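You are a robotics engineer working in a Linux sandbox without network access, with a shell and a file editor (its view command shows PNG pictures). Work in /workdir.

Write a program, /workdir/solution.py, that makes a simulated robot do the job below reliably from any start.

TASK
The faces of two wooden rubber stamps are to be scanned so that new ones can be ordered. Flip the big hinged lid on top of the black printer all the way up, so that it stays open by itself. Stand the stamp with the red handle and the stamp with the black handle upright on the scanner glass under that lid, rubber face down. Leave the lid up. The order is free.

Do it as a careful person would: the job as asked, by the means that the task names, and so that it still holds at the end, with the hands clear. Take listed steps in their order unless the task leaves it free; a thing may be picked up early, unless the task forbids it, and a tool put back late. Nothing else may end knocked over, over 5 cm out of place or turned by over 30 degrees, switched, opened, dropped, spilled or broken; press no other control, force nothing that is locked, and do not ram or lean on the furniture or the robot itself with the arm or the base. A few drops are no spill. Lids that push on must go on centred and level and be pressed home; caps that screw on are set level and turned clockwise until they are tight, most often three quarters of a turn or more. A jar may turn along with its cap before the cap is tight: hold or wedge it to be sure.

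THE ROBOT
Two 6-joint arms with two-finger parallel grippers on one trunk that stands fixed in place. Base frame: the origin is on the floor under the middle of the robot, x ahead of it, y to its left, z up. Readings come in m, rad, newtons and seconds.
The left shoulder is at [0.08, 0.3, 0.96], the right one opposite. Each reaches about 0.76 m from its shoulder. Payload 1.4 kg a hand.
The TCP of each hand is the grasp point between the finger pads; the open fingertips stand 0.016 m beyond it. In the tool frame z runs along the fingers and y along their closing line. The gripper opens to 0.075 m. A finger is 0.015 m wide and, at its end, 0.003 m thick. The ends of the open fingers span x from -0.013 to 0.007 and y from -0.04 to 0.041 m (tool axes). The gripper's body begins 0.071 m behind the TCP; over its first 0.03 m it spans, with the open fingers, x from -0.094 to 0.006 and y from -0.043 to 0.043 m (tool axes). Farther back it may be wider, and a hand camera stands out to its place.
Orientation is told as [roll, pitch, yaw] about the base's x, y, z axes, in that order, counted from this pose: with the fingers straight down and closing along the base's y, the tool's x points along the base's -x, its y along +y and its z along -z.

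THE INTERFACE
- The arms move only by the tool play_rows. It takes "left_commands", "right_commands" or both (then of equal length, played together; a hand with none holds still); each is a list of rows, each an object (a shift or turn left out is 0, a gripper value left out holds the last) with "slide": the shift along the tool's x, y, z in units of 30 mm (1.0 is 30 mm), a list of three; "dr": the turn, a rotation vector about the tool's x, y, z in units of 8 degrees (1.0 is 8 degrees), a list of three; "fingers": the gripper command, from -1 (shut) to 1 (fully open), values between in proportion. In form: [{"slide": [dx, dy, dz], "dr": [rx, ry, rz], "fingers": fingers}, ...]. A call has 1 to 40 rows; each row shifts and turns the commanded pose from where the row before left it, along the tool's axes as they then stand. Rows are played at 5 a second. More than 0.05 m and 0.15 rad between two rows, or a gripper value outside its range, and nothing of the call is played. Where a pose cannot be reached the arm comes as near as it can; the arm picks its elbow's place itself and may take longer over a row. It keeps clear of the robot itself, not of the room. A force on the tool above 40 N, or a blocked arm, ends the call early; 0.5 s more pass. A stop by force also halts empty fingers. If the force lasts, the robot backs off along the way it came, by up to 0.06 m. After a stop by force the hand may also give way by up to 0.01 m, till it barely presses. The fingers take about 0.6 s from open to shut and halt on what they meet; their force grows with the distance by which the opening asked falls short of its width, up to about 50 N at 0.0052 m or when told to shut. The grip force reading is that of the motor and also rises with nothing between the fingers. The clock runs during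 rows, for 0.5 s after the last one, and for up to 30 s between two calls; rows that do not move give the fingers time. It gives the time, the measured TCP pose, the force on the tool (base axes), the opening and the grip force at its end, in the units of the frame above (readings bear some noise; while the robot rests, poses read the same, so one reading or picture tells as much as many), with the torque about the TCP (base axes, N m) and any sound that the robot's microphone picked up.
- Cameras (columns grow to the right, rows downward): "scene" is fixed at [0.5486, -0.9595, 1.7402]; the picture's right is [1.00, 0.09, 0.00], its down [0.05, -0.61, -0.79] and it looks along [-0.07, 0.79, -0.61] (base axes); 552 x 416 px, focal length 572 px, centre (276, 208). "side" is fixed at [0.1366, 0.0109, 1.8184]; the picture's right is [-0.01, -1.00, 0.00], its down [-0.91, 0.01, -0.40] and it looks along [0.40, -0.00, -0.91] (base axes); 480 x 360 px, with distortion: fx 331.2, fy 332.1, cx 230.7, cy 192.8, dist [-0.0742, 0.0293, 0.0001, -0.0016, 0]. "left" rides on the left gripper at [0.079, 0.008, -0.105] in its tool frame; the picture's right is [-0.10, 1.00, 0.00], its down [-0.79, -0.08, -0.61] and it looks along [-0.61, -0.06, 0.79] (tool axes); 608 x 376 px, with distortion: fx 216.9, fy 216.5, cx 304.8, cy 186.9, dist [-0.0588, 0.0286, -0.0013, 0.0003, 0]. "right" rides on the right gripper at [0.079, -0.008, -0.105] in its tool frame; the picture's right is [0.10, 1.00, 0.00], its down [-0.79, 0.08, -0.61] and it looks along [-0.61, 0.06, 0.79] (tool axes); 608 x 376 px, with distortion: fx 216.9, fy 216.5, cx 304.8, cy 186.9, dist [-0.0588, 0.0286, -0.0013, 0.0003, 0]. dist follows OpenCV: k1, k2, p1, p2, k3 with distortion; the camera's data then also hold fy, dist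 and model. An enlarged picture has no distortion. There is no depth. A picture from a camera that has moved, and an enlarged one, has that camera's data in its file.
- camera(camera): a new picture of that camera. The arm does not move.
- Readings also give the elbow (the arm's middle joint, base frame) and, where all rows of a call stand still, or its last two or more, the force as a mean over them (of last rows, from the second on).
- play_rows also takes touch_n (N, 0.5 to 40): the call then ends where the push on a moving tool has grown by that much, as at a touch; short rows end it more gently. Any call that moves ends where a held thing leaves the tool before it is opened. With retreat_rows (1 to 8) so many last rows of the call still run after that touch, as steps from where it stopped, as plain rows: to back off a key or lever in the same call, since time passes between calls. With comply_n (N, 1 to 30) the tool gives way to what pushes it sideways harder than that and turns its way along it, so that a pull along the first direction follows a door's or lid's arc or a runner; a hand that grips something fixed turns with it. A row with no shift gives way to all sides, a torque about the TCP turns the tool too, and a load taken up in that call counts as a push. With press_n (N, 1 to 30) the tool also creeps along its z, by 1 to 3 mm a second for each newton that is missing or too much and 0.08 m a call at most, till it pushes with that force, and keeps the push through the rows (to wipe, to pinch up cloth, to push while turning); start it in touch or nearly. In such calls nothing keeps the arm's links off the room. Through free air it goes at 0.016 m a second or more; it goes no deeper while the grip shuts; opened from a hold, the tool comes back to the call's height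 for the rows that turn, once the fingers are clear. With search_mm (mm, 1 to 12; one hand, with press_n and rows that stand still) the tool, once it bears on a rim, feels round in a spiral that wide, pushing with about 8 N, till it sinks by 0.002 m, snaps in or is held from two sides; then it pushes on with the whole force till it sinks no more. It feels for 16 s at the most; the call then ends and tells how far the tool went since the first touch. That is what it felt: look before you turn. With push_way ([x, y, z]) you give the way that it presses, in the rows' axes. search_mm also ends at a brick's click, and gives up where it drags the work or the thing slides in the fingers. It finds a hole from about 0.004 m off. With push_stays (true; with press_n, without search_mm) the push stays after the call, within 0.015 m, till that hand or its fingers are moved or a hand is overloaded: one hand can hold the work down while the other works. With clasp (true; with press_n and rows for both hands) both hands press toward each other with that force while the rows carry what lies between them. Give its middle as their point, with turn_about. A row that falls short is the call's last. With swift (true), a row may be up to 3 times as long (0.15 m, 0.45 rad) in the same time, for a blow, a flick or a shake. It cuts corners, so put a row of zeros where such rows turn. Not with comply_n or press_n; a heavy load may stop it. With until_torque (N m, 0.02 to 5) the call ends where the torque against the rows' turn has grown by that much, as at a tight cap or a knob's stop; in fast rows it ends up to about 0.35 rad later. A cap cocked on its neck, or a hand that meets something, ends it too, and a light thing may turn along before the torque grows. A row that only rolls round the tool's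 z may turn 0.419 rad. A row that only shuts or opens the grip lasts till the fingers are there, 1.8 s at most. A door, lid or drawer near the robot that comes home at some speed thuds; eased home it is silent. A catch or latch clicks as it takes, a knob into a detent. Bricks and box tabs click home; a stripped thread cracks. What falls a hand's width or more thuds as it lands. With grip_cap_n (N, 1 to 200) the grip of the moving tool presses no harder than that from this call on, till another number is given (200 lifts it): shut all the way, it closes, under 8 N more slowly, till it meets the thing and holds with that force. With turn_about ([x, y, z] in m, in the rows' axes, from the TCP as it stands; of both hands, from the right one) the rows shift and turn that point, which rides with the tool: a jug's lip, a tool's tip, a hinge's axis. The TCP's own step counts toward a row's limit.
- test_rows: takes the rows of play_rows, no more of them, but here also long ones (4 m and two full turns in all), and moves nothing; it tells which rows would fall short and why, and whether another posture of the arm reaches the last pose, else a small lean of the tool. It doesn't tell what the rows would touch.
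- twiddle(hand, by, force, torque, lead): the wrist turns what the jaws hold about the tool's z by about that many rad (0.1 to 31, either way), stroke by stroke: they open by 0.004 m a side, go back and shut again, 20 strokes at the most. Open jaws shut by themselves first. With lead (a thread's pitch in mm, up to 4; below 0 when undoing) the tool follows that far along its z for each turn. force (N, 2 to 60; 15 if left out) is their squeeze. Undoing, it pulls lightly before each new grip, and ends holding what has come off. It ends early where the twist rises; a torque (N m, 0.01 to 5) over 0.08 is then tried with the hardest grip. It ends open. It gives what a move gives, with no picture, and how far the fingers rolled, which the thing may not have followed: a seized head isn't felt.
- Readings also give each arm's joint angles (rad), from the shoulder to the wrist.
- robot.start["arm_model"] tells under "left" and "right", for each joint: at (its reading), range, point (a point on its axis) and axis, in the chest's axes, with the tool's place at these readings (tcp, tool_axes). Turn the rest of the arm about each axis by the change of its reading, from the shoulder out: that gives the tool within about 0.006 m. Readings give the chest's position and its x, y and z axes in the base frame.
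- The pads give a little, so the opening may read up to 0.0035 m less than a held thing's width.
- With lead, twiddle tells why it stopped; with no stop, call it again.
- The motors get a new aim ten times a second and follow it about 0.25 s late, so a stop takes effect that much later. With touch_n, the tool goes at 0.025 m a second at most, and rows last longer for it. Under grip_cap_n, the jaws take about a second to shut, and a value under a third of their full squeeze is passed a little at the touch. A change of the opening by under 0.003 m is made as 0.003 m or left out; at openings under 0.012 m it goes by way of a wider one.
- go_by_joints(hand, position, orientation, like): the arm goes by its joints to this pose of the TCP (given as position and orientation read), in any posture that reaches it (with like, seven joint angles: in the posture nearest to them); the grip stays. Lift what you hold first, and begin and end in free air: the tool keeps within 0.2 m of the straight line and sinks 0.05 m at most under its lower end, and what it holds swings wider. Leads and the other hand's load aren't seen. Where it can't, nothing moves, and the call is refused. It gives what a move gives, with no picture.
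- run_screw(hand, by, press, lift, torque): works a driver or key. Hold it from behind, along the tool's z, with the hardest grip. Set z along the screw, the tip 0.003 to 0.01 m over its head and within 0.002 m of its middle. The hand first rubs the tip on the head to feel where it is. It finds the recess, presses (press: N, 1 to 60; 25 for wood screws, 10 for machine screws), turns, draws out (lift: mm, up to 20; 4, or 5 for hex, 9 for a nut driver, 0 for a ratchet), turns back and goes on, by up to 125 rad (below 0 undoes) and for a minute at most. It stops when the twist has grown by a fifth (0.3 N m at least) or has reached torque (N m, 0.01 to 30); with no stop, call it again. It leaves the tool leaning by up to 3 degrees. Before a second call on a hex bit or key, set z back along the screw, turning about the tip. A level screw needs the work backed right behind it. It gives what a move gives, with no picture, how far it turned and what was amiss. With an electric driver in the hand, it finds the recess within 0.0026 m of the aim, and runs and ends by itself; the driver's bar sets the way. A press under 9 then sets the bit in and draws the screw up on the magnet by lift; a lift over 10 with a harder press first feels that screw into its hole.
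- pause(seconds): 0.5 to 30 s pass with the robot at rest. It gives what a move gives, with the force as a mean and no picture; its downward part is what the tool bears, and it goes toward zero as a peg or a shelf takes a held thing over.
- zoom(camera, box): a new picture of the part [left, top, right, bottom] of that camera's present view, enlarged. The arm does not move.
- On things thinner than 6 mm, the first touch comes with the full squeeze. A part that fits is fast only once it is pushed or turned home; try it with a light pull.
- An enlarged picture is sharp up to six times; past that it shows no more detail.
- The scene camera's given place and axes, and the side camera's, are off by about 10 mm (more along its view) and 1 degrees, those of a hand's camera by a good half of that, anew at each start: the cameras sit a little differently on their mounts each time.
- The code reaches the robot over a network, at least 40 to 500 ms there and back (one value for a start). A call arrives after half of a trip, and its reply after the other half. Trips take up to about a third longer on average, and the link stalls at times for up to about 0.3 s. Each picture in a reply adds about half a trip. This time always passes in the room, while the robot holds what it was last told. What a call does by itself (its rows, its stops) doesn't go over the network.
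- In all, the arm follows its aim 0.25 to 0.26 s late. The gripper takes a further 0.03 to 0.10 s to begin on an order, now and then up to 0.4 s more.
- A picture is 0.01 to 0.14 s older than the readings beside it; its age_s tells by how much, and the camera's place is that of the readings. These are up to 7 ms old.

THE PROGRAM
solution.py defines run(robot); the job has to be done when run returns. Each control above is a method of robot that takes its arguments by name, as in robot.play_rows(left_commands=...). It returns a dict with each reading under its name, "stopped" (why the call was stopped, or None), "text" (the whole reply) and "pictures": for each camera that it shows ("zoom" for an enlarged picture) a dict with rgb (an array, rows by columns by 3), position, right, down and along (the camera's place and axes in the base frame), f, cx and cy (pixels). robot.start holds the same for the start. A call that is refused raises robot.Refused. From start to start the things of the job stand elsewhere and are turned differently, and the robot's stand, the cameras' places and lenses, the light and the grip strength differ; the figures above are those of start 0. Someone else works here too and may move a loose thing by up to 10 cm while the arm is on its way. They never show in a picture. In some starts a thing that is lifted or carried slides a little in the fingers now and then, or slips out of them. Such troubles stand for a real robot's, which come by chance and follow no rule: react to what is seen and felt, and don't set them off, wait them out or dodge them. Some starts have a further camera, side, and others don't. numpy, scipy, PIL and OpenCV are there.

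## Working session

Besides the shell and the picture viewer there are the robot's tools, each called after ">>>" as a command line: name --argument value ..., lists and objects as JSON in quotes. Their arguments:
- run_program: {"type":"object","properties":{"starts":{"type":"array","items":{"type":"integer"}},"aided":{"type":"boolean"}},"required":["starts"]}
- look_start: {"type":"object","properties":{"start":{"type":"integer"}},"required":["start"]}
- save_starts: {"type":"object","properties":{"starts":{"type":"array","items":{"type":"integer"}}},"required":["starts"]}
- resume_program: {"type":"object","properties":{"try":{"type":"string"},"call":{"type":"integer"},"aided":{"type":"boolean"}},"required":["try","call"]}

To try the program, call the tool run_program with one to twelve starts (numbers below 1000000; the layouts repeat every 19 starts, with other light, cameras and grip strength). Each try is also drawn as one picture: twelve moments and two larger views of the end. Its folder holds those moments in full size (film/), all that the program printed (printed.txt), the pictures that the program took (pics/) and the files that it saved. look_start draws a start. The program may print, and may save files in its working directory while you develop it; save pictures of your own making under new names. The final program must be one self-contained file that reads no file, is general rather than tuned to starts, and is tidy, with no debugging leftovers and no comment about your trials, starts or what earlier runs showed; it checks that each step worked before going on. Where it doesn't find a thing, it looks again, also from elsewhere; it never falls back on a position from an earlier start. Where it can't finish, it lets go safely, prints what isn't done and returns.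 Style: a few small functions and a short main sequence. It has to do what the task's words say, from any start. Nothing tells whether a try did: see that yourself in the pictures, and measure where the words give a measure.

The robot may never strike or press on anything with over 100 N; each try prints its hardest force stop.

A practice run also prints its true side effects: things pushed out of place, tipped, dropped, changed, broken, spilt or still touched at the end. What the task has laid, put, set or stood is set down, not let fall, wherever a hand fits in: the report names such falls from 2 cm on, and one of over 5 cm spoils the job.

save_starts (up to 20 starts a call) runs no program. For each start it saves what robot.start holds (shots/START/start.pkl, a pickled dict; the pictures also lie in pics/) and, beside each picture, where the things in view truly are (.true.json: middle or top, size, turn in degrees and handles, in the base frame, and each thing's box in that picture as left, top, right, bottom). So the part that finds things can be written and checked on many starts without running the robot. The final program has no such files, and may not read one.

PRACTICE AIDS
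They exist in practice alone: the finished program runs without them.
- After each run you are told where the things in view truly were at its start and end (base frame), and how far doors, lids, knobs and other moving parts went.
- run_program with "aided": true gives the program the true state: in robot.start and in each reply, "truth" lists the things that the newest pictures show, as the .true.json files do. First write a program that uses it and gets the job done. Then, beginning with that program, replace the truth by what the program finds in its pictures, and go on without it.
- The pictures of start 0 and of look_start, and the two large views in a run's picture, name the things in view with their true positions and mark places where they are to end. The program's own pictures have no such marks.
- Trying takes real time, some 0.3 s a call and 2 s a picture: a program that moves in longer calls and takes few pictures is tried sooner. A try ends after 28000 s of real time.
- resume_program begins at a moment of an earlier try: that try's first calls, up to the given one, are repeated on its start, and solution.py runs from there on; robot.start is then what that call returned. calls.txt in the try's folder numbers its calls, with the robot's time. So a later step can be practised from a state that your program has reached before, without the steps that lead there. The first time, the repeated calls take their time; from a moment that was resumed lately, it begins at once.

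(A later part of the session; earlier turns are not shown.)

View /tmp/m_scene0.png

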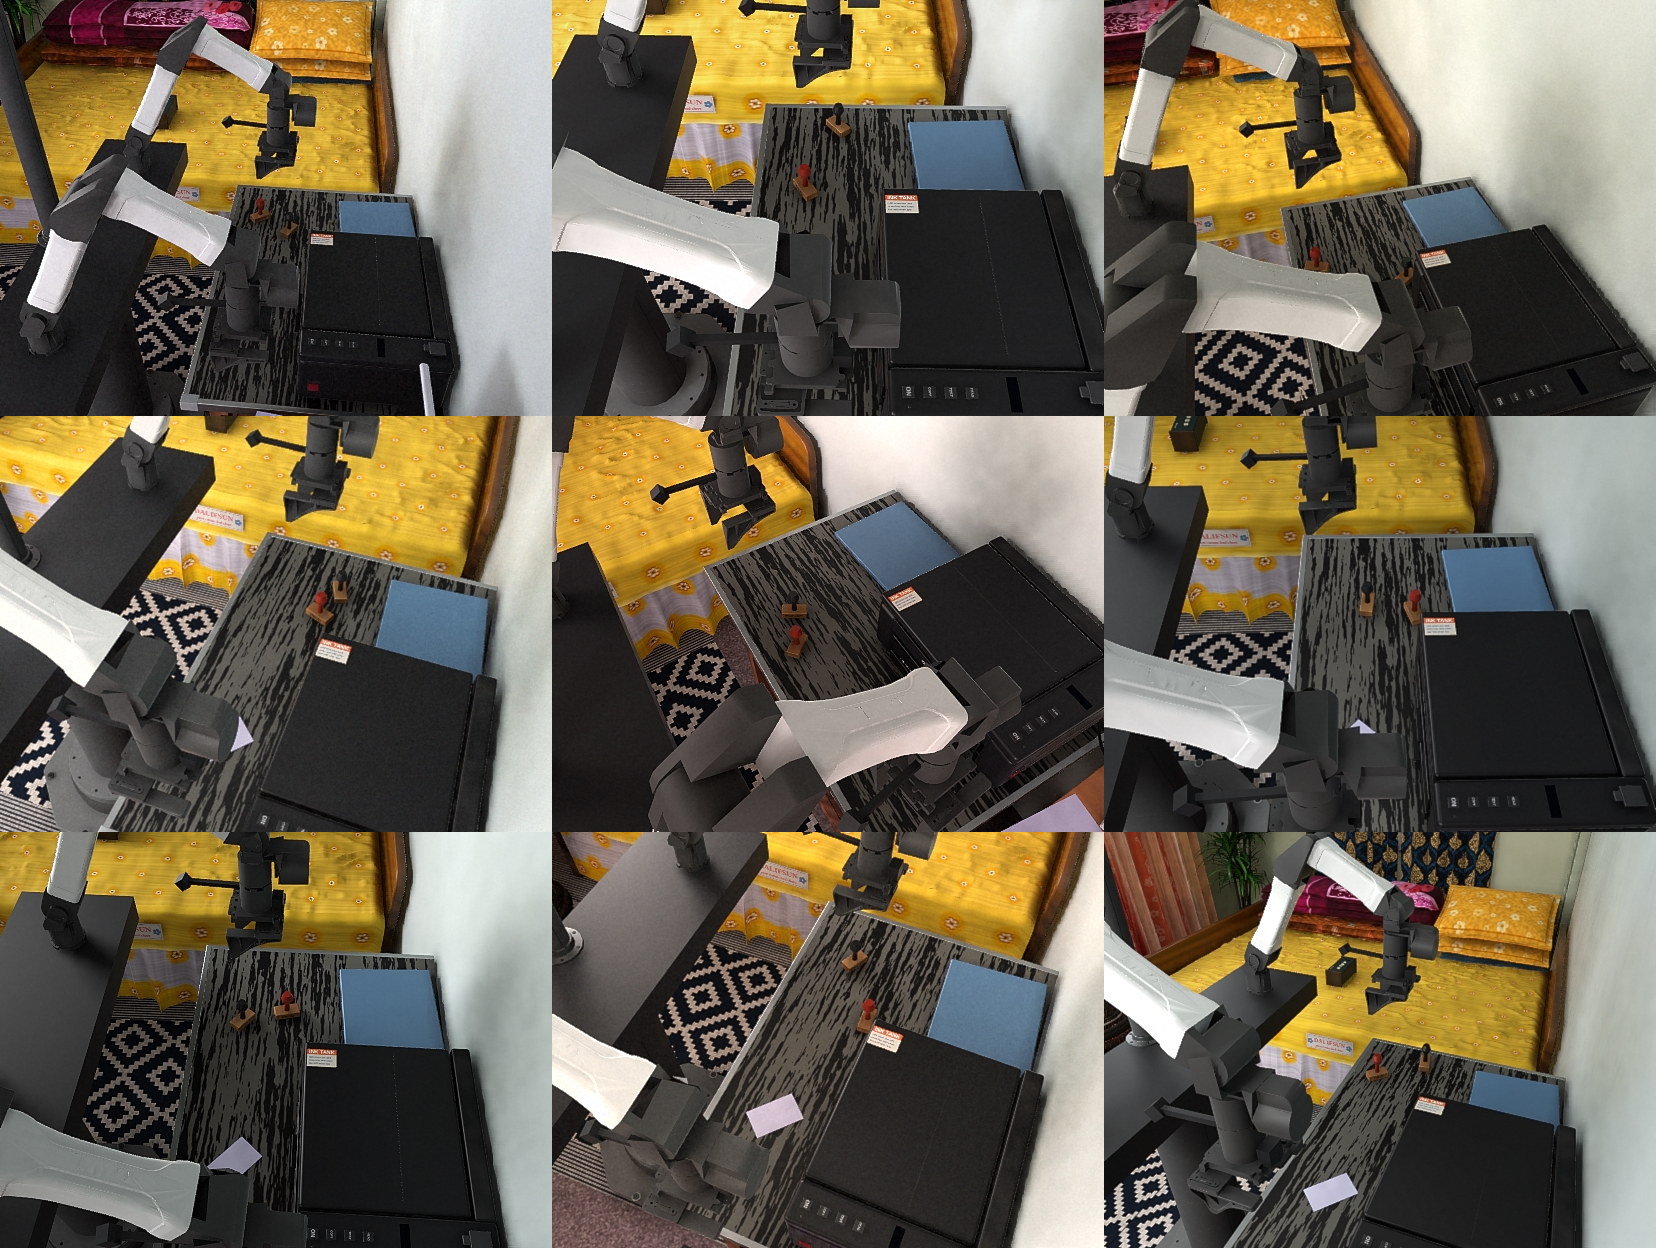

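View /tmp/m_scene1.png

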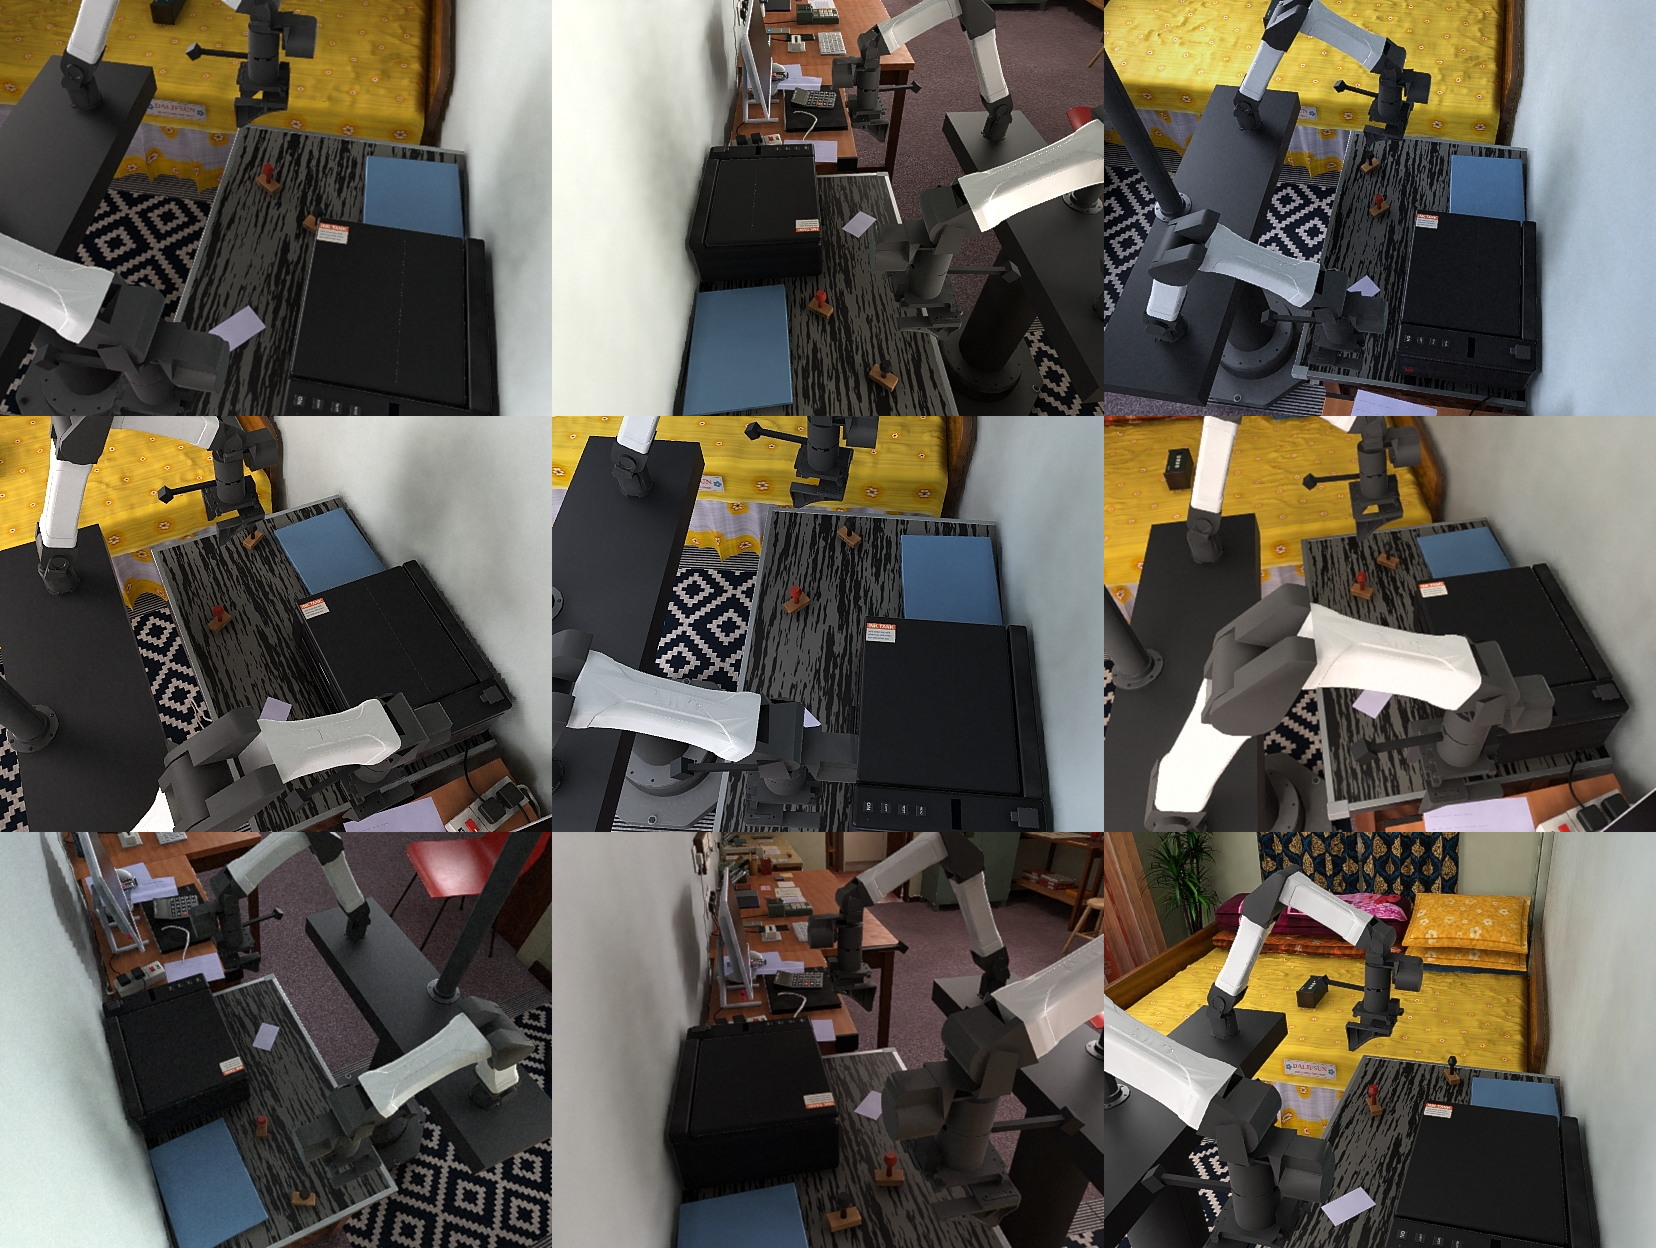

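View /tmp/m_side0.png

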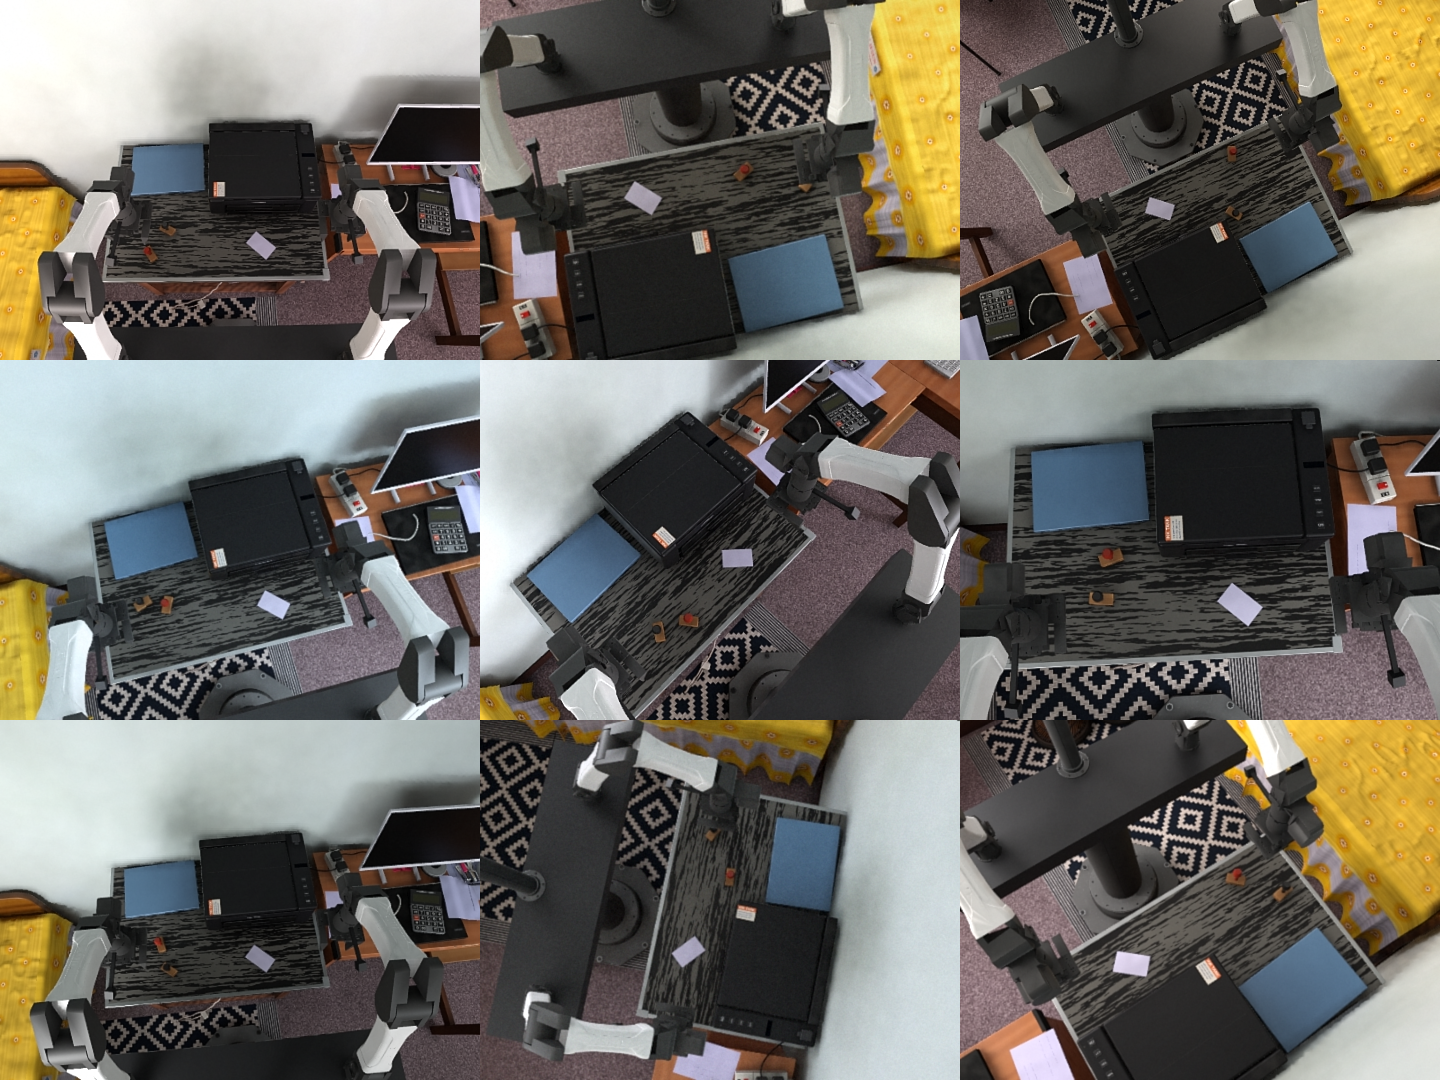

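View /tmp/m_left0.png

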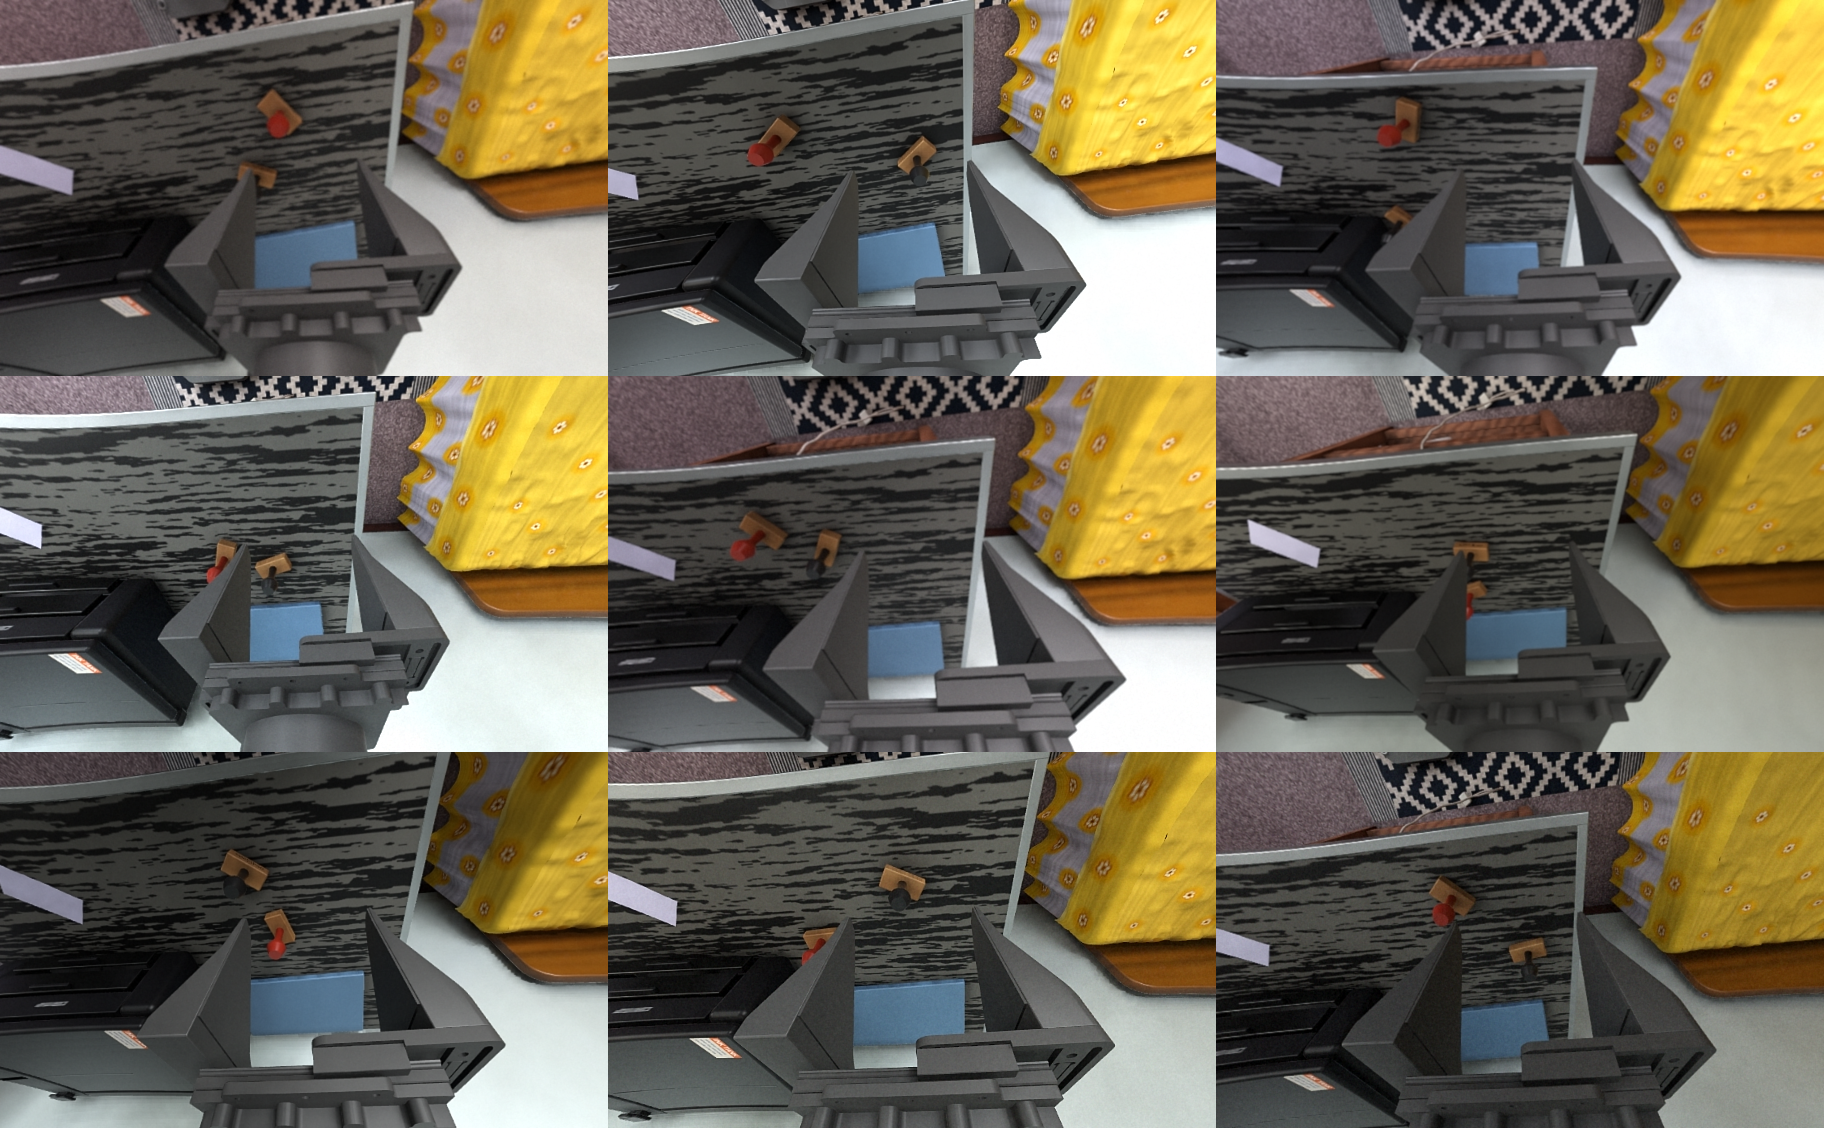

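```bash
cd /workdir; cat > /tmp/c.py <<'E'
import pickle, numpy as np
from scipy.spatial.transform import Rotation as R
np.set_printoptions(precision=4,suppress=True,linewidth=200)
R0=np.diag([-1,1,-1.])
for i in range(19):
    s=pickle.load(open(f'shots/{i}/start.pkl','rb'))
    for h in ['left','right']:
        p=s['pictures'][h]
        Rt=R.from_euler('xyz',s[h+'_orientation']).as_matrix()@R0
        print(i,h,Rt.T@(p['position']-s[h+'_position']),Rt.T@p['along'],Rt.T@p['right'],p['f'],p['cx'],p['cy'],p['dist'])
    p=s['pictures']['side']; print('      side',p['position'],p['f'],p['along'])
E
python3 /tmp/c.py | head -40
```

```text
0 left [ 0.079   0.0061 -0.105 ] [-0.6104 -0.0592  0.7899] [-0.0961  0.9953  0.0005] 216.9 304.8 186.9 [-0.0588  0.0286 -0.0013  0.0003  0.    ]
0 right [ 0.0789 -0.0066 -0.1052] [-0.6083  0.0595  0.7915] [0.0994 0.995  0.0017] 216.9 304.8 186.9 [-0.0588  0.0286 -0.0013  0.0003  0.    ]
      side [0.1366 0.0109 1.8184] 331.2 [ 0.4037 -0.0044 -0.9149]
1 left [ 0.0788  0.0088 -0.1055] [-0.6105 -0.0594  0.7897] [-0.0969  0.9953 -0.    ] 216.9 304.8 186.9 [-0.0588  0.0286 -0.0013  0.0003  0.    ]
1 right [ 0.0793 -0.0087 -0.1049] [-0.6114  0.0598  0.7891] [ 0.0967  0.9953 -0.0006] 216.9 304.8 186.9 [-0.0588  0.0286 -0.0013  0.0003  0.    ]
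      side [0.5547 0.0192 1.8032] 399.8 [-0.1187  0.0216 -0.9927]
2 left [ 0.0781  0.0088 -0.1054] [-0.6099 -0.0602  0.7901] [-0.0967  0.9953  0.0011] 216.9 304.8 186.9 [-0.0588  0.0286 -0.0013  0.0003  0.    ]
2 right [ 0.0804 -0.0081 -0.105 ] [-0.6098  0.0594  0.7903] [0.0992 0.9951 0.0018] 216.9 304.8 186.9 [-0.0588  0.0286 -0.0013  0.0003  0.    ]
      side [ 0.5511 -0.0556  1.8555] 341.6 [-0.0686  0.0315 -0.9971]
3 left [ 0.0782  0.0076 -0.1053] [-0.6096 -0.0585  0.7906] [-0.096   0.9954 -0.0002] 216.9 304.8 186.9 [-0.0588  0.0286 -0.0013  0.0003  0.    ]
3 right [ 0.08   -0.0076 -0.1049] [-0.6093  0.0599  0.7908] [0.0987 0.9951 0.0007] 216.9 304.8 186.9 [-0.0588  0.0286 -0.0013  0.0003  0.    ]
      side [0.3049 0.031  1.8257] 357.6 [ 0.267  -0.0625 -0.9617]
4 left [ 0.0774  0.0075 -0.1055] [-0.6099 -0.06    0.7902] [-0.0968  0.9953  0.0007] 216.9 304.8 186.9 [-0.0588  0.0286 -0.0013  0.0003  0.    ]
4 right [ 0.0804 -0.007  -0.1051] [-0.6098  0.0594  0.7903] [0.0978 0.9952 0.0006] 216.9 304.8 186.9 [-0.0588  0.0286 -0.0013  0.0003  0.    ]
      side [0.2866 0.1632 1.7279] 362.7 [ 0.2406 -0.2443 -0.9394]
5 left [ 0.0791  0.0064 -0.105 ] [-0.6095 -0.0584  0.7908] [-0.0965  0.9953 -0.0009] 216.9 304.8 186.9 [-0.0588  0.0286 -0.0013  0.0003  0.    ]
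5 right [ 0.0789 -0.007  -0.105 ] [-0.61    0.0601  0.7902] [0.0991 0.9951 0.0009] 216.9 304.8 186.9 [-0.0588  0.0286 -0.0013  0.0003  0.    ]
      side [0.3753 0.027  1.7687] 469.5 [ 0.2074 -0.0105 -0.9782]
6 left [ 0.0805  0.008  -0.1051] [-0.6094 -0.0604  0.7905] [-0.098   0.9951  0.0005] 216.9 304.8 186.9 [-0.0588  0.0286 -0.0013  0.0003  0.    ]
6 right [ 0.0786 -0.008  -0.1051] [-0.6102  0.0592  0.7901] [0.0973 0.9952 0.0008] 216.9 304.8 186.9 [-0.0588  0.0286 -0.0013  0.0003  0.    ]
      side [0.1926 0.0208 1.802 ] 317.7 [ 0.3572 -0.0334 -0.9334]
7 left [ 0.079   0.0092 -0.1052] [-0.61   -0.0594  0.7903] [-0.0967  0.9953  0.0002] 216.9 304.8 186.9 [-0.0588  0.0286 -0.0013  0.0003  0.    ]
7 right [ 0.0795 -0.0085 -0.1051] [-0.6084  0.0598  0.7914] [ 0.0976  0.9952 -0.    ] 216.9 304.8 186.9 [-0.0588  0.0286 -0.0013  0.0003  0.    ]
      side [ 0.5146 -0.0807  2.1561] 469.5 [-0.0172  0.0831 -0.9964]
8 left [ 0.0804  0.0067 -0.1056] [-0.6085 -0.0609  0.7911] [-0.1002  0.995  -0.0003] 216.9 304.8 186.9 [-0.0588  0.0286 -0.0013  0.0003  0.    ]
8 right [ 0.0782 -0.007  -0.1052] [-0.6099  0.0592  0.7903] [0.0966 0.9954 0.    ] 216.9 304.8 186.9 [-0.0588  0.0286 -0.0013  0.0003  0.    ]
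      side [ 0.7426 -0.1378  1.8334] 430.2 [-0.2729  0.1785 -0.9453]
9 left [ 0.0802  0.0089 -0.1053] [-0.6084 -0.0597  0.7913] [-0.0967  0.9953  0.0007] 216.9 304.8 186.9 [-0.0588  0.0286 -0.0013  0.0003  0.    ]
9 right [ 0.0789 -0.0088 -0.1049] [-0.6078  0.0598  0.7918] [ 0.0978  0.9952 -0.0002] 216.9 304.8 186.9 [-0.0588  0.0286 -0.0013  0.0003  0.    ]
      side [ 0.6386 -0.1061  2.2009] 469.5 [-0.1314  0.1345 -0.9822]
10 left [ 0.0806  0.009  -0.1054] [-0.6104 -0.0603  0.7899] [-0.0967  0.9953  0.0013] 216.9 304.8 186.9 [-0.0588  0.0286 -0.0013  0.0003  0.    ]
10 right [ 0.0785 -0.0088 -0.1056] [-0.6093  0.0587  0.7908] [0.0986 0.995  0.0021] 216.9 304.8 186.9 [-0.0588  0.0286 -0.0013  0.0003  0.    ]
      side [ 0.5248 -0.0451  1.8305] 469.5 [ 0.0326  0.1095 -0.9935]
11 left [ 0.0797  0.009  -0.1053] [-0.6087 -0.0579  0.7912] [-0.0973  0.9952 -0.0021] 216.9 304.8 186.9 [-0.0588  0.0286 -0.0013  0.0003  0.    ]
11 right [ 0.079  -0.0086 -0.1048] [-0.6094  0.0617  0.7903] [ 0.0985  0.9952 -0.0018] 216.9 304.8 186.9 [-0.0588  0.0286 -0.0013  0.0003  0.    ]
      side [ 0.067  -0.041   2.1723] 469.5 [ 0.3408  0.0714 -0.9374]
12 left [ 0.0806  0.007  -0.1054] [-0.6098 -0.0582  0.7903] [-0.0951  0.9954 -0.    ] 216.9 304.8 186.9 [-0.0588  0.0286 -0.0013  0.0003  0.    ]
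12 right [ 0.0781 -0.0079 -0.1049] [-0.6083  0.061   0.7913] [ 0.099   0.9951 -0.0007] 216.9 304.8 186.9 [-0.0588  0.0286 -0.0013  0.0003  0.    ]
      side [ 0.4774 -0.1522  2.2526] 469.5 [-0.0517  0.166  -0.9848]
13 left [ 0.0782  0.0071 -0.1052] [-0.6089 -0.0604  0.791 ] [-0.0961  0.9953  0.002 ] 216.9 304.8 186.9 [-0.0588  0.0286 -0.0013  0.0003  0.    ]
```

```bash
mkdir -p /workdir/dev; cd /workdir; cat > dev/base.py <<'E'
import numpy as np, cv2, pickle, os
from scipy.spatial.transform import Rotation as Rot
np.set_printoptions(precision=4, suppress=True, linewidth=200)
DOWN = np.diag([-1.0, 1.0, -1.0])
def pose(r, h):
    return np.array(r[h + "_position"], float), Rot.from_euler("xyz", r[h + "_orientation"]).as_matrix() @ DOWN
def aim(yaw, tilt, roll=0):
    return Rot.from_euler("z", yaw, degrees=True).as_matrix() @ Rot.from_euler("y", -tilt, degrees=True).as_matrix() @ DOWN @ Rot.from_euler("z", roll, degrees=True).as_matrix()
def rows_to(p, R, q, S, step=0.03, turn=0.12, fingers=None):
    rv = Rot.from_matrix(R.T @ S).as_rotvec()
    n = max(1, int(np.ceil(max(np.linalg.norm(q - p) / step, np.linalg.norm(rv) / turn))))
    rows = []
    for k in range(n):
        Rk = R @ Rot.from_rotvec(rv * k / n).as_matrix()
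        row = {"slide": list(map(float, Rk.T @ (q - p) / n / 0.03)), "dr": list(map(float, np.degrees(rv) / n / 8))}
        if fingers is not None: row["fingers"] = fingers
        rows.append(row)
    return rows
def thing(r, name):
    T = r["truth"]
    if isinstance(T, dict): T = T.get("things", T)
    for t in T:
        if t["name"] == name: return t
E
cat dev/base.py > solution.py; cat >> solution.py <<'E'
def run(robot):
    print(os.getcwd(), os.listdir('.'), os.path.exists('/workdir/dev/base.py'))
    r = robot.start
    print(type(r['truth']), str(r['truth'])[:300])
    h = np.array(thing(r, "scanner lid")["handles"][0])
    p, R = pose(r, "right")
    for q, S in [(h + [-0.12, -0.1, 0.06], aim(10, 45)), (h + [-0.04, 0, 0.0], aim(0, 53)), (h + [-0.04, 0, 0.03], aim(0, 40)), (h + [-0.04, 0.06, -0.03], aim(0, 60))]:
        rows = rows_to(p, R, q, S)
        print(robot.test_rows(right_commands=rows)["text"])
        r = robot.play_rows(right_commands=rows)
        print(r["text"]); print(list(r), list(r["pictures"]))
        p, R = q, S
        pm, Rm = pose(r, "right")
        print("err", pm - q, np.degrees(Rot.from_matrix(Rm @ S.T).as_rotvec()))
        z = robot.zoom(camera="right", box=[204, 120, 404, 250])
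        print(z["text"], {k: v for k, v in z["pictures"]["zoom"].items() if k != "rgb"}, z["pictures"]["zoom"]["rgb"].shape)
    robot.camera(camera="left")
    robot.zoom(camera="scene", box=[260, 220, 400, 360])
E
```

```text
(no output)
```

>>> run_program --starts '[0]' --aided true

```text
start 0: the program ran to its end; ended at 11 s after 14 calls; force stops 0; side effects: printer lid was not taken as far as it goes; picture: runs/002_start0/film.png
truly, at the start (base frame, m): scanner lid middle [0.664, -0.07, 0.855], turned to -0.0 degrees (shut 0.0, open 88.0); paid stamp middle [0.396, 0.277, 0.754], turned -145.0 degrees; scanner glass top [0.663, -0.07, 0.842], turned -90.0 degrees; true copy stamp middle [0.481, 0.225, 0.754], turned -118.0 degrees; printer power key middle [0.561, -0.254, 0.864], slid to -0.0 (shut 0.0, open 0.002); printer copy key middle [0.587, -0.254, 0.864], slid to -0.0 (shut 0.0, open 0.002); printer test page key middle [0.613, -0.254, 0.864], slid to -0.0 (shut 0.0, open 0.002); handwritten note middle [0.545, -0.404, 0.75], its own corners [[0.452, -0.452, 0.75], [0.626, -0.471, 0.75], [0.638, -0.356, 0.75], [0.464, -0.338, 0.75]], 100% lying open; printer head cleaning key middle [0.639, -0.254, 0.864], slid to -0.0 (shut 0.0, open 0.002); printer output flap middle [0.535, -0.102, 0.787], turned to 0.0 degrees (shut 0.0, open 88.0); paper slip middle [0.424, -0.095, 0.72], its own corners [[0.415, -0.145, 0.72], [0.474, -0.08, 0.72], [0.434, -0.044, 0.72], [0.375, -0.109, 0.72]], 100% lying open; usb lead middle [0.544, -0.543, 0.768]; paper cassette middle [0.609, -0.102, 0.734], slid to 0.0 (shut 0.0, open 0.165); wad of copy paper middle [0.623, -0.102, 0.733], turned -90.0 degrees; printer plug middle [0.711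, -0.421, 0.784], turned 12.0 degrees; printer cord middle [0.73, -0.338, 0.763]
truly, at the end (base frame, m): scanner lid middle [0.664, -0.07, 0.855], turned to -0.0 degrees (shut 0.0, open 88.0); paid stamp middle [0.396, 0.277, 0.754], turned -145.0 degrees; scanner glass top [0.663, -0.07, 0.842], turned -90.0 degrees; true copy stamp middle [0.481, 0.225, 0.754], turned -118.0 degrees; printer output flap middle [0.535, -0.102, 0.787], turned to 0.0 degrees (shut 0.0, open 88.0); paper slip middle [0.424, -0.095, 0.72], its own corners [[0.415, -0.145, 0.72], [0.474, -0.08, 0.72], [0.434, -0.044, 0.72], [0.375, -0.109, 0.72]], 100% lying open; paper cassette middle [0.609, -0.102, 0.734], slid to 0.0 (shut 0.0, open 0.165); wad of copy paper middle [0.623, -0.102, 0.733], turned -90.0 degrees; printer middle [0.681, -0.102, 0.794], turned -90.0 degrees; printer power key middle [0.561, -0.254, 0.864], slid to -0.0 (shut 0.0, open 0.002); printer copy key middle [0.587, -0.254, 0.864], slid to -0.0 (shut 0.0, open 0.002); printer test page key middle [0.613, -0.254, 0.864], slid to -0.0 (shut 0.0, open 0.002); printer head cleaning key middle [0.639, -0.254, 0.864], slid to -0.0 (shut 0.0, open 0.002); document folder middle [0.72, 0.24, 0.726], turned 3.0 degrees; ink port flap middle [0.791, -0.252, 0.871], turned to -0.0 degrees (shut 0.0, open 100.0); handwritten note middle [0.545, -0.404, 0.75], its own corners [[0.452, -0.452, 0.75], [0.626, -0.471, 0.75], [0.638, -0.356, 0.75], [0.464, -0.338, 0.75]], 100% lying open
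truly, parts that move: scanner lid turns from 0 (shut) to 88 (open) degrees: -0 at the start, -0 to -0 on the way, -0 at the end; printer power key slides from 0 (shut) to 2 (open) mm: -0 at the start, -0 to -0 on the way, -0 at the end; printer copy key slides from 0 (shut) to 2 (open) mm: -0 at the start, -0 to -0 on the way, -0 at the end; printer test page key slides from 0 (shut) to 2 (open) mm: -0 at the start, -0 to -0 on the way, -0 at the end; printer head cleaning key slides from 0 (shut) to 2 (open) mm: -0 at the start, -0 to -0 on the way, -0 at the end; printer output flap turns from 0 (shut) to 88 (open) degrees: 0 at the start, 0 to 0 on the way, 0 at the end; paper cassette slides from 0 (shut) to 165 (open) mm: 0 at the start, 0 to 0 on the way, 0 at the end; ink port flap turns from 0 (shut) to 100 (open) degrees: -0 at the start, -0 to -0 on the way, -0 at the end
 -2.618]
chest position: [0.0, -0.0002, 0.96]
chest axes: [[1.0, 0.0, 0.0], [0.0, 1.0, 0.0], [0.0, 0.0, 1.0]]
['stopped', 'text', 't', 'left_position', 'left_orientation', 'left_ft_force', 'left_ft_torque', 'left_gripper_width', 'left_gripper_force', 'left_joint angles', 'left_elbow', 'right_position', 'right_orientation', 'right_ft_force', 'right_ft_torque', 'right_gripper_width', 'right_gripper_force', 'right_joint angles', 'right_elbow', "right joints allow a turn about the tool's z of", 'chest position', 'chest axes', 'truth', 'pictures'] []
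err [-0.0007 -0.0003  0.0031] [-0.0864 -0.6228  0.0978]
2.85 times; it has an f, cx and cy of its own {'position': array([ 0.3722, -0.0795,  0.9163]), 'right': array([-0.0777,  0.9949, -0.065 ]), 'down': array([0.1982, 0.0793, 0.977 ]), 'along': array([ 0.9771,  0.063 , -0.2033]), 'f': 618.6, 'cx': 306.4, 'cy': 193.9, 'age_s': 0.035} (378, 608, 3)
every row is in reach
t: 9.6
left_position: [0.3978, 0.3001, 0.8852]
left_orientation: [0.009, -0.001, -0.009]
left_ft_force: [-0.5, 0.0, -0.1]
left_ft_torque: [-0.02, 0.0, 0.02]
left_gripper_width: 0.0751
left_gripper_force: 0.1
left_joint angles: [0.005, 0.466, 0.0, 1.627, 1.045, 1.58, -0.005]
left_elbow: [0.1988, 0.2991, 1.196]
right_position: [0.5024, -0.0112, 0.8315]
right_orientation: [0.028, -1.051, -0.021]
right_ft_force: [1.4, 0.8, 3.2]
right_ft_torque: [-0.01, 0.09, 0.06]
right_gripper_width: 0.0751
right_gripper_force: 0.0
right_joint angles: [0.731, 0.67, 0.0, 1.88, -0.33, 2.18, 0.426]
right_elbow: [0.1973, -0.177, 1.1669]
right joints allow a turn about the tool's z of: [1.571, -2.443]
chest position: [0.0, -0.0002, 0.96]
chest axes: [[1.0, 0.0, 0.0], [0.0, 1.0, 0.0], [0.0, 0.0, 1.0]]
['stopped', 'text', 't', 'left_position', 'left_orientation', 'left_ft_force', 'left_ft_torque', 'left_gripper_width', 'left_gripper_force', 'left_joint angles', 'left_elbow', 'right_position', 'right_orientation', 'right_ft_force', 'right_ft_torque', 'right_gripper_width', 'right_gripper_force', 'right_joint angles', 'right_elbow', "right joints allow a turn about the tool's z of", 'chest position', 'chest axes', 'truth', 'pictures'] []
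err [0.0014 0.0008 0.0065] [ 0.7971 -0.2262  0.1877]
2.85 times; it has an f, cx and cy of its own {'position': array([ 0.3722, -0.0182,  0.8148]), 'right': array([-0.0529,  0.9961, -0.0707]), 'down': array([-0.1417,  0.0626,  0.9879]), 'along': array([0.9885, 0.0623, 0.1379]), 'f': 618.6, 'cx': 306.4, 'cy': 193.9, 'age_s': 0.057} (378, 608, 3)
```

```bash
cd /workdir; ls -R runs/002_start0 | head -50; grep -v "^left_\|^chest\|^\['stop" runs/002_start0/printed.txt | cut -c1-400 | head -50; cat runs/002_start0/calls.txt | cut -c1-200
```

```text
runs/002_start0:
calls.txt
film
film.png
pics
printed.txt
solution.py

runs/002_start0/film:
00_0s.png
01_0s.png
02_5s.png
03_5s.png
04_5s.png
05_5s.png
06_10s.png
07_10s.png
08_10s.png
09_10s.png
10_11s.png
11_11s.png

runs/002_start0/pics:
000_left.json
000_left.png
000_right.json
000_right.png
000_scene.json
000_scene.png
000_side.json
000_side.png
003_zoom.json
003_zoom.png
007_zoom.json
007_zoom.png
010_zoom.json
010_zoom.png
013_zoom.json
013_zoom.png
014_left.json
014_left.png
016_zoom.json
016_zoom.png
/workdir/runs/002_start0 ['.link', 'solution.py', 'printed.txt', 'pics'] True
<class 'list'> [{'name': 'scanner lid', 'centre': [0.664, -0.07, 0.855], 'handles': [[0.541, -0.072, 0.855]], 'moves': 'turns', 'axis': [0.0, 1.0, 0.0], 'pivot': [0.789, -0.102, 0.862], 'now': -0.0, 'shut_open': [0.0, 88.0]}, {'name': 'paid stamp', 'centre': [0.396, 0.277, 0.754], 'size': [0.052, 0.026, 0.068], 'y
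every row is in reach
t: 2.4
right_position: [0.4218, -0.1724, 0.9127]
right_orientation: [0.002, -0.773, 0.177]
right_ft_force: [4.7, 1.5, 0.1]
right_ft_torque: [-0.02, 0.07, 0.05]
right_gripper_width: 0.0751
right_gripper_force: 0.0
right_joint angles: [0.384, 0.005, 0.0, 2.25, 0.124, 1.712, 0.148]
right_elbow: [0.0801, -0.2921, 1.224]
right joints allow a turn about the tool's z of: [1.92, -2.269]
err [ 0.0008 -0.0004 -0.0023] [-0.0439  0.7137  0.2219]
2.85 times; it has an f, cx and cy of its own {'position': array([ 0.2954, -0.202 ,  0.9324]), 'right': array([-0.2466,  0.9669, -0.0665]), 'down': array([0.1201, 0.0985, 0.9878]), 'along': array([ 0.9617,  0.2356, -0.1405]), 'f': 618.6, 'cx': 306.4, 'cy': 193.9, 'age_s': 0.035} (378, 608, 3)
every row is in reach
t: 5.1
right_position: [0.4989, -0.0758, 0.8567]
right_orientation: [-0.007, -0.916, 0.012]
right_ft_force: [-4.3, -2.9, 1.3]
right_ft_torque: [-0.02, 0.15, 0.03]
right_gripper_width: 0.0751
right_gripper_force: 0.1
right_joint angles: [0.592, 0.492, 0.0, 1.955, -0.131, 2.028, 0.38]
right_elbow: [0.1799, -0.2189, 1.1931]
right joints allow a turn about the tool's z of: [1.571, -2.443]
err [-0.0021 -0.0038  0.0017] [-0.2459  0.5156  0.3683]
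2.85 times; it has an f, cx and cy of its own {'position': array([ 0.3679, -0.0818,  0.8576]), 'right': array([-0.0682,  0.9943, -0.0823]), 'down': array([-0.0075,  0.082 ,  0.9966]), 'along': array([0.9976, 0.0686, 0.0019]), 'f': 618.6, 'cx': 306.4, 'cy': 193.9, 'age_s': 0.047} (378, 608, 3)
every row is in reach
t: 7.1
right_position: [0.5003, -0.0723, 0.8881]
right_orientation: [-0.002, -0.709, 0.003]
right_ft_force: [-4.8, -2.4, -2.1]
right_ft_torque: [0.0, -0.1, 0.01]
right_gripper_width: 0.0751
right_gripper_force: 0.0
right_joint angles: [0.557, 0.515, 0.0, 1.648, 0.349, 1.922, 0.438]
right_elbow: [0.187, -0.2209, 1.1899]
right joints allow a turn about the tool's z of: [1.571, -2.618]
err [-0.0007 -0.0003  0.0031] [-0.0864 -0.6228  0.0978]
2.85 times; it has an f, cx and cy of its own {'position': array([ 0.3722, -0.0795,  0.9163]), 'right': array([-0.0777,  0.9949, -0.065 ]), 'down': array([0.1982, 0.0793, 0.977 ]), 'along': array([ 0.9771,  0.063 , -0.2033]), 'f': 618.6, 'cx': 306.4, 'cy': 193.9, 'age_s': 0.035} (378, 608, 3)
every row is in reach
t: 9.6
right_position: [0.5024, -0.0112, 0.8315]
right_orientation: [0.028, -1.051, -0.021]
right_ft_force: [1.4, 0.8, 3.2]
right_ft_torque: [-0.01, 0.09, 0.06]
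right_gripper_width: 0.0751
right_gripper_force: 0.0
right_joint angles: [0.731, 0.67, 0.0, 1.88, -0.33, 2.18, 0.426]
1 0.2 s test_rows
2 2.4 s play_rows
3 2.8 s zoom
4 3.2 s test_rows
5 5.1 s play_rows
6 5.4 s zoom
7 5.9 s test_rows
8 7.1 s play_rows
9 7.4 s zoom
10 7.9 s test_rows
11 9.6 s play_rows
12 9.9 s zoom
13 10.4 s camera
14 10.9 s zoom
```

```bash
cd /workdir; cat > dev/mont.py <<'E'
import sys
from PIL import Image, ImageDraw
# usage: mont.py out cols width files...
out,cols,w=sys.argv[1],int(sys.argv[2]),int(sys.argv[3]); fs=sys.argv[4:]
import os
g=float(os.environ.get('G',1))
ims=[Image.open(f).convert('RGB') for f in fs]
ims=[im.resize((w,int(im.height*w/im.width)),Image.LANCZOS).point(lambda v:int(255*(v/255)**g)) for im in ims]
H=max(im.height for im in ims); rows=(len(ims)+cols-1)//cols
M=Image.new('RGB',(w*cols,H*rows))
for k,im in enumerate(ims):
    ImageDraw.Draw(im).text((3,3),'/'.join(fs[k].split('/')[-3:])[-40:],fill=(0,255,0))
    M.paste(im,((k%cols)*w,(k//cols)*H))
M.save(out)
E
G=0.55 python3 dev/mont.py /tmp/a.png 2 608 runs/002_start0/pics/0{03,07,10,13,16}_zoom.png runs/002_start0/film/09_10s.png
```

```text
(no output)
```

View /tmp/a.png

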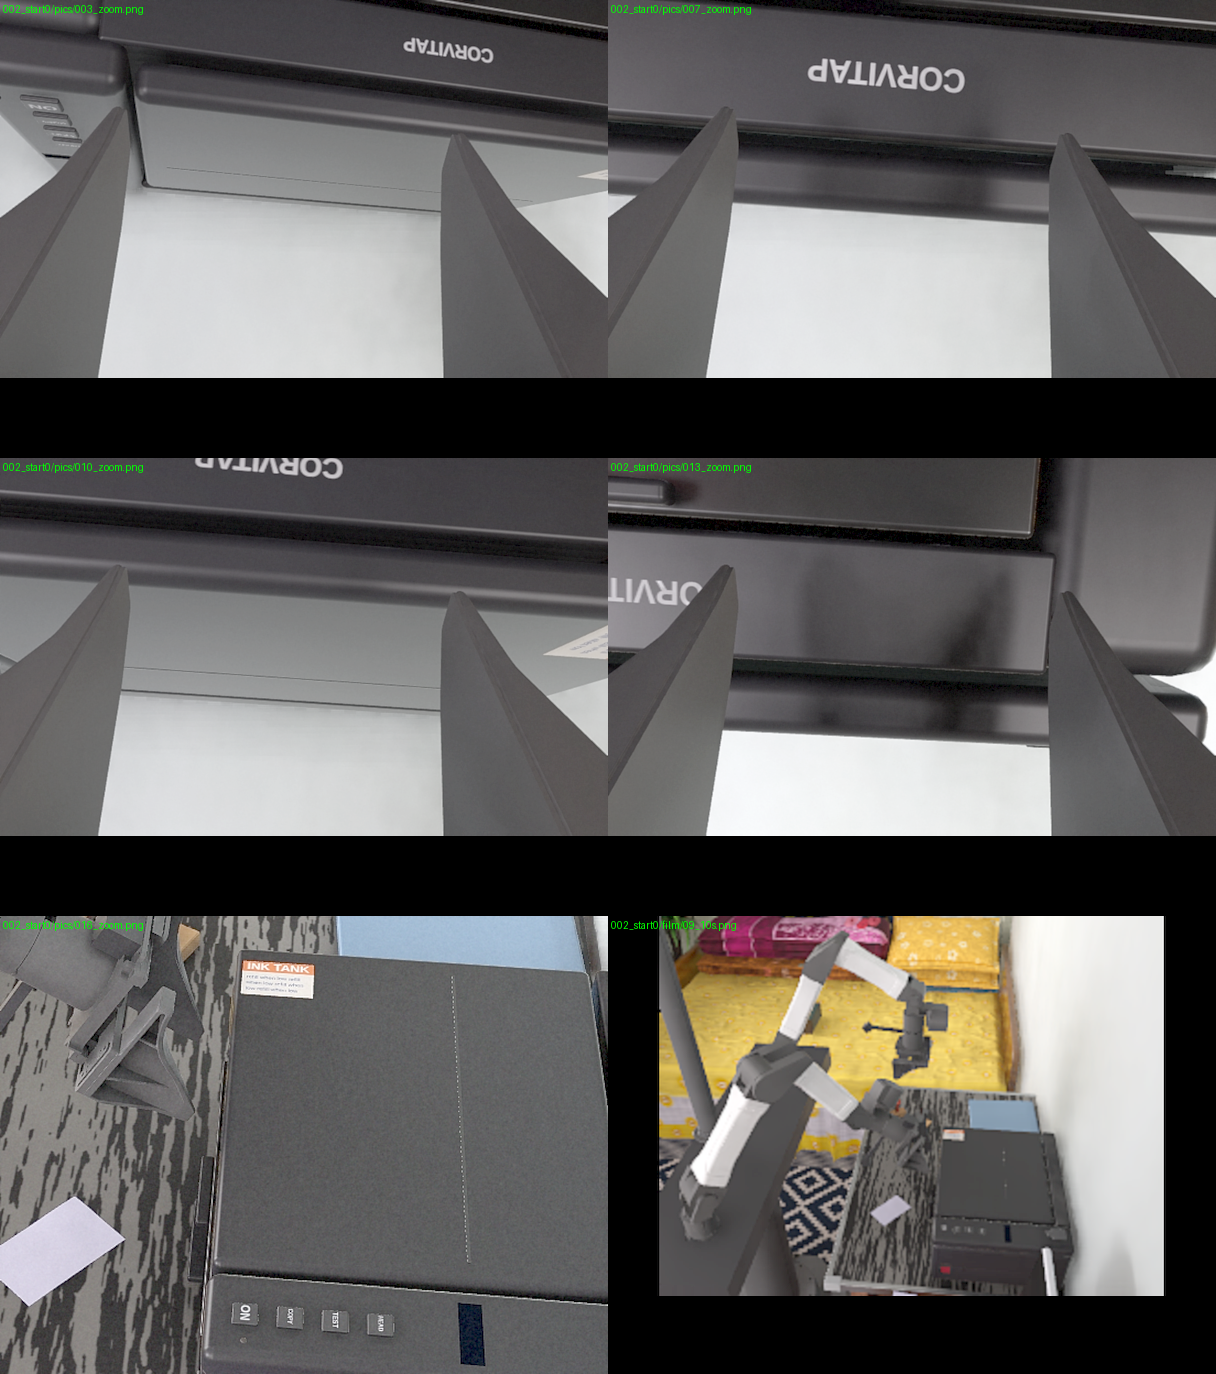

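```bash
cd /workdir; cat dev/base.py > solution.py; cat >> solution.py <<'E'
def run(robot):
    r = robot.start
    h = np.array(thing(r, "scanner lid")["handles"][0])
    p, R = pose(r, "right")
    for q, S in [(h + [-0.12, -0.1, 0.06], aim(10, 45)), (h + [-0.035, 0, -0.005], aim(0, 53)), (h + [-0.035, 0.03, -0.015], aim(0, 53)), (h + [-0.035, 0.0, 0.02], aim(0, 30))]:
        rows = rows_to(p, R, q, S)
        r = robot.play_rows(right_commands=rows)
        p, R = q, S
        if q[0] > h[0] - 0.1:
            robot.zoom(camera="right", box=[154, 100, 454, 280])
            robot.zoom(camera="right", box=[310, 140, 410, 200])
    r = robot.play_rows(right_commands=rows_to(p, R, h + [-0.12, -0.2, 0.06], aim(10, 45)))
    p, R = pose(r, "left")
    for q, S in [(h + [-0.05, 0.25, 0.06], aim(-30, 45)), (h + [0.0, 0.19, 0.0], aim(-60, 50))]:
        rows = rows_to(p, R, q, S)
        print(robot.test_rows(left_commands=rows)["text"])
        r = robot.play_rows(left_commands=rows)
        p, R = q, S
        robot.zoom(camera="left", box=[204, 120, 404, 250])
E
```

```text
(no output)
```

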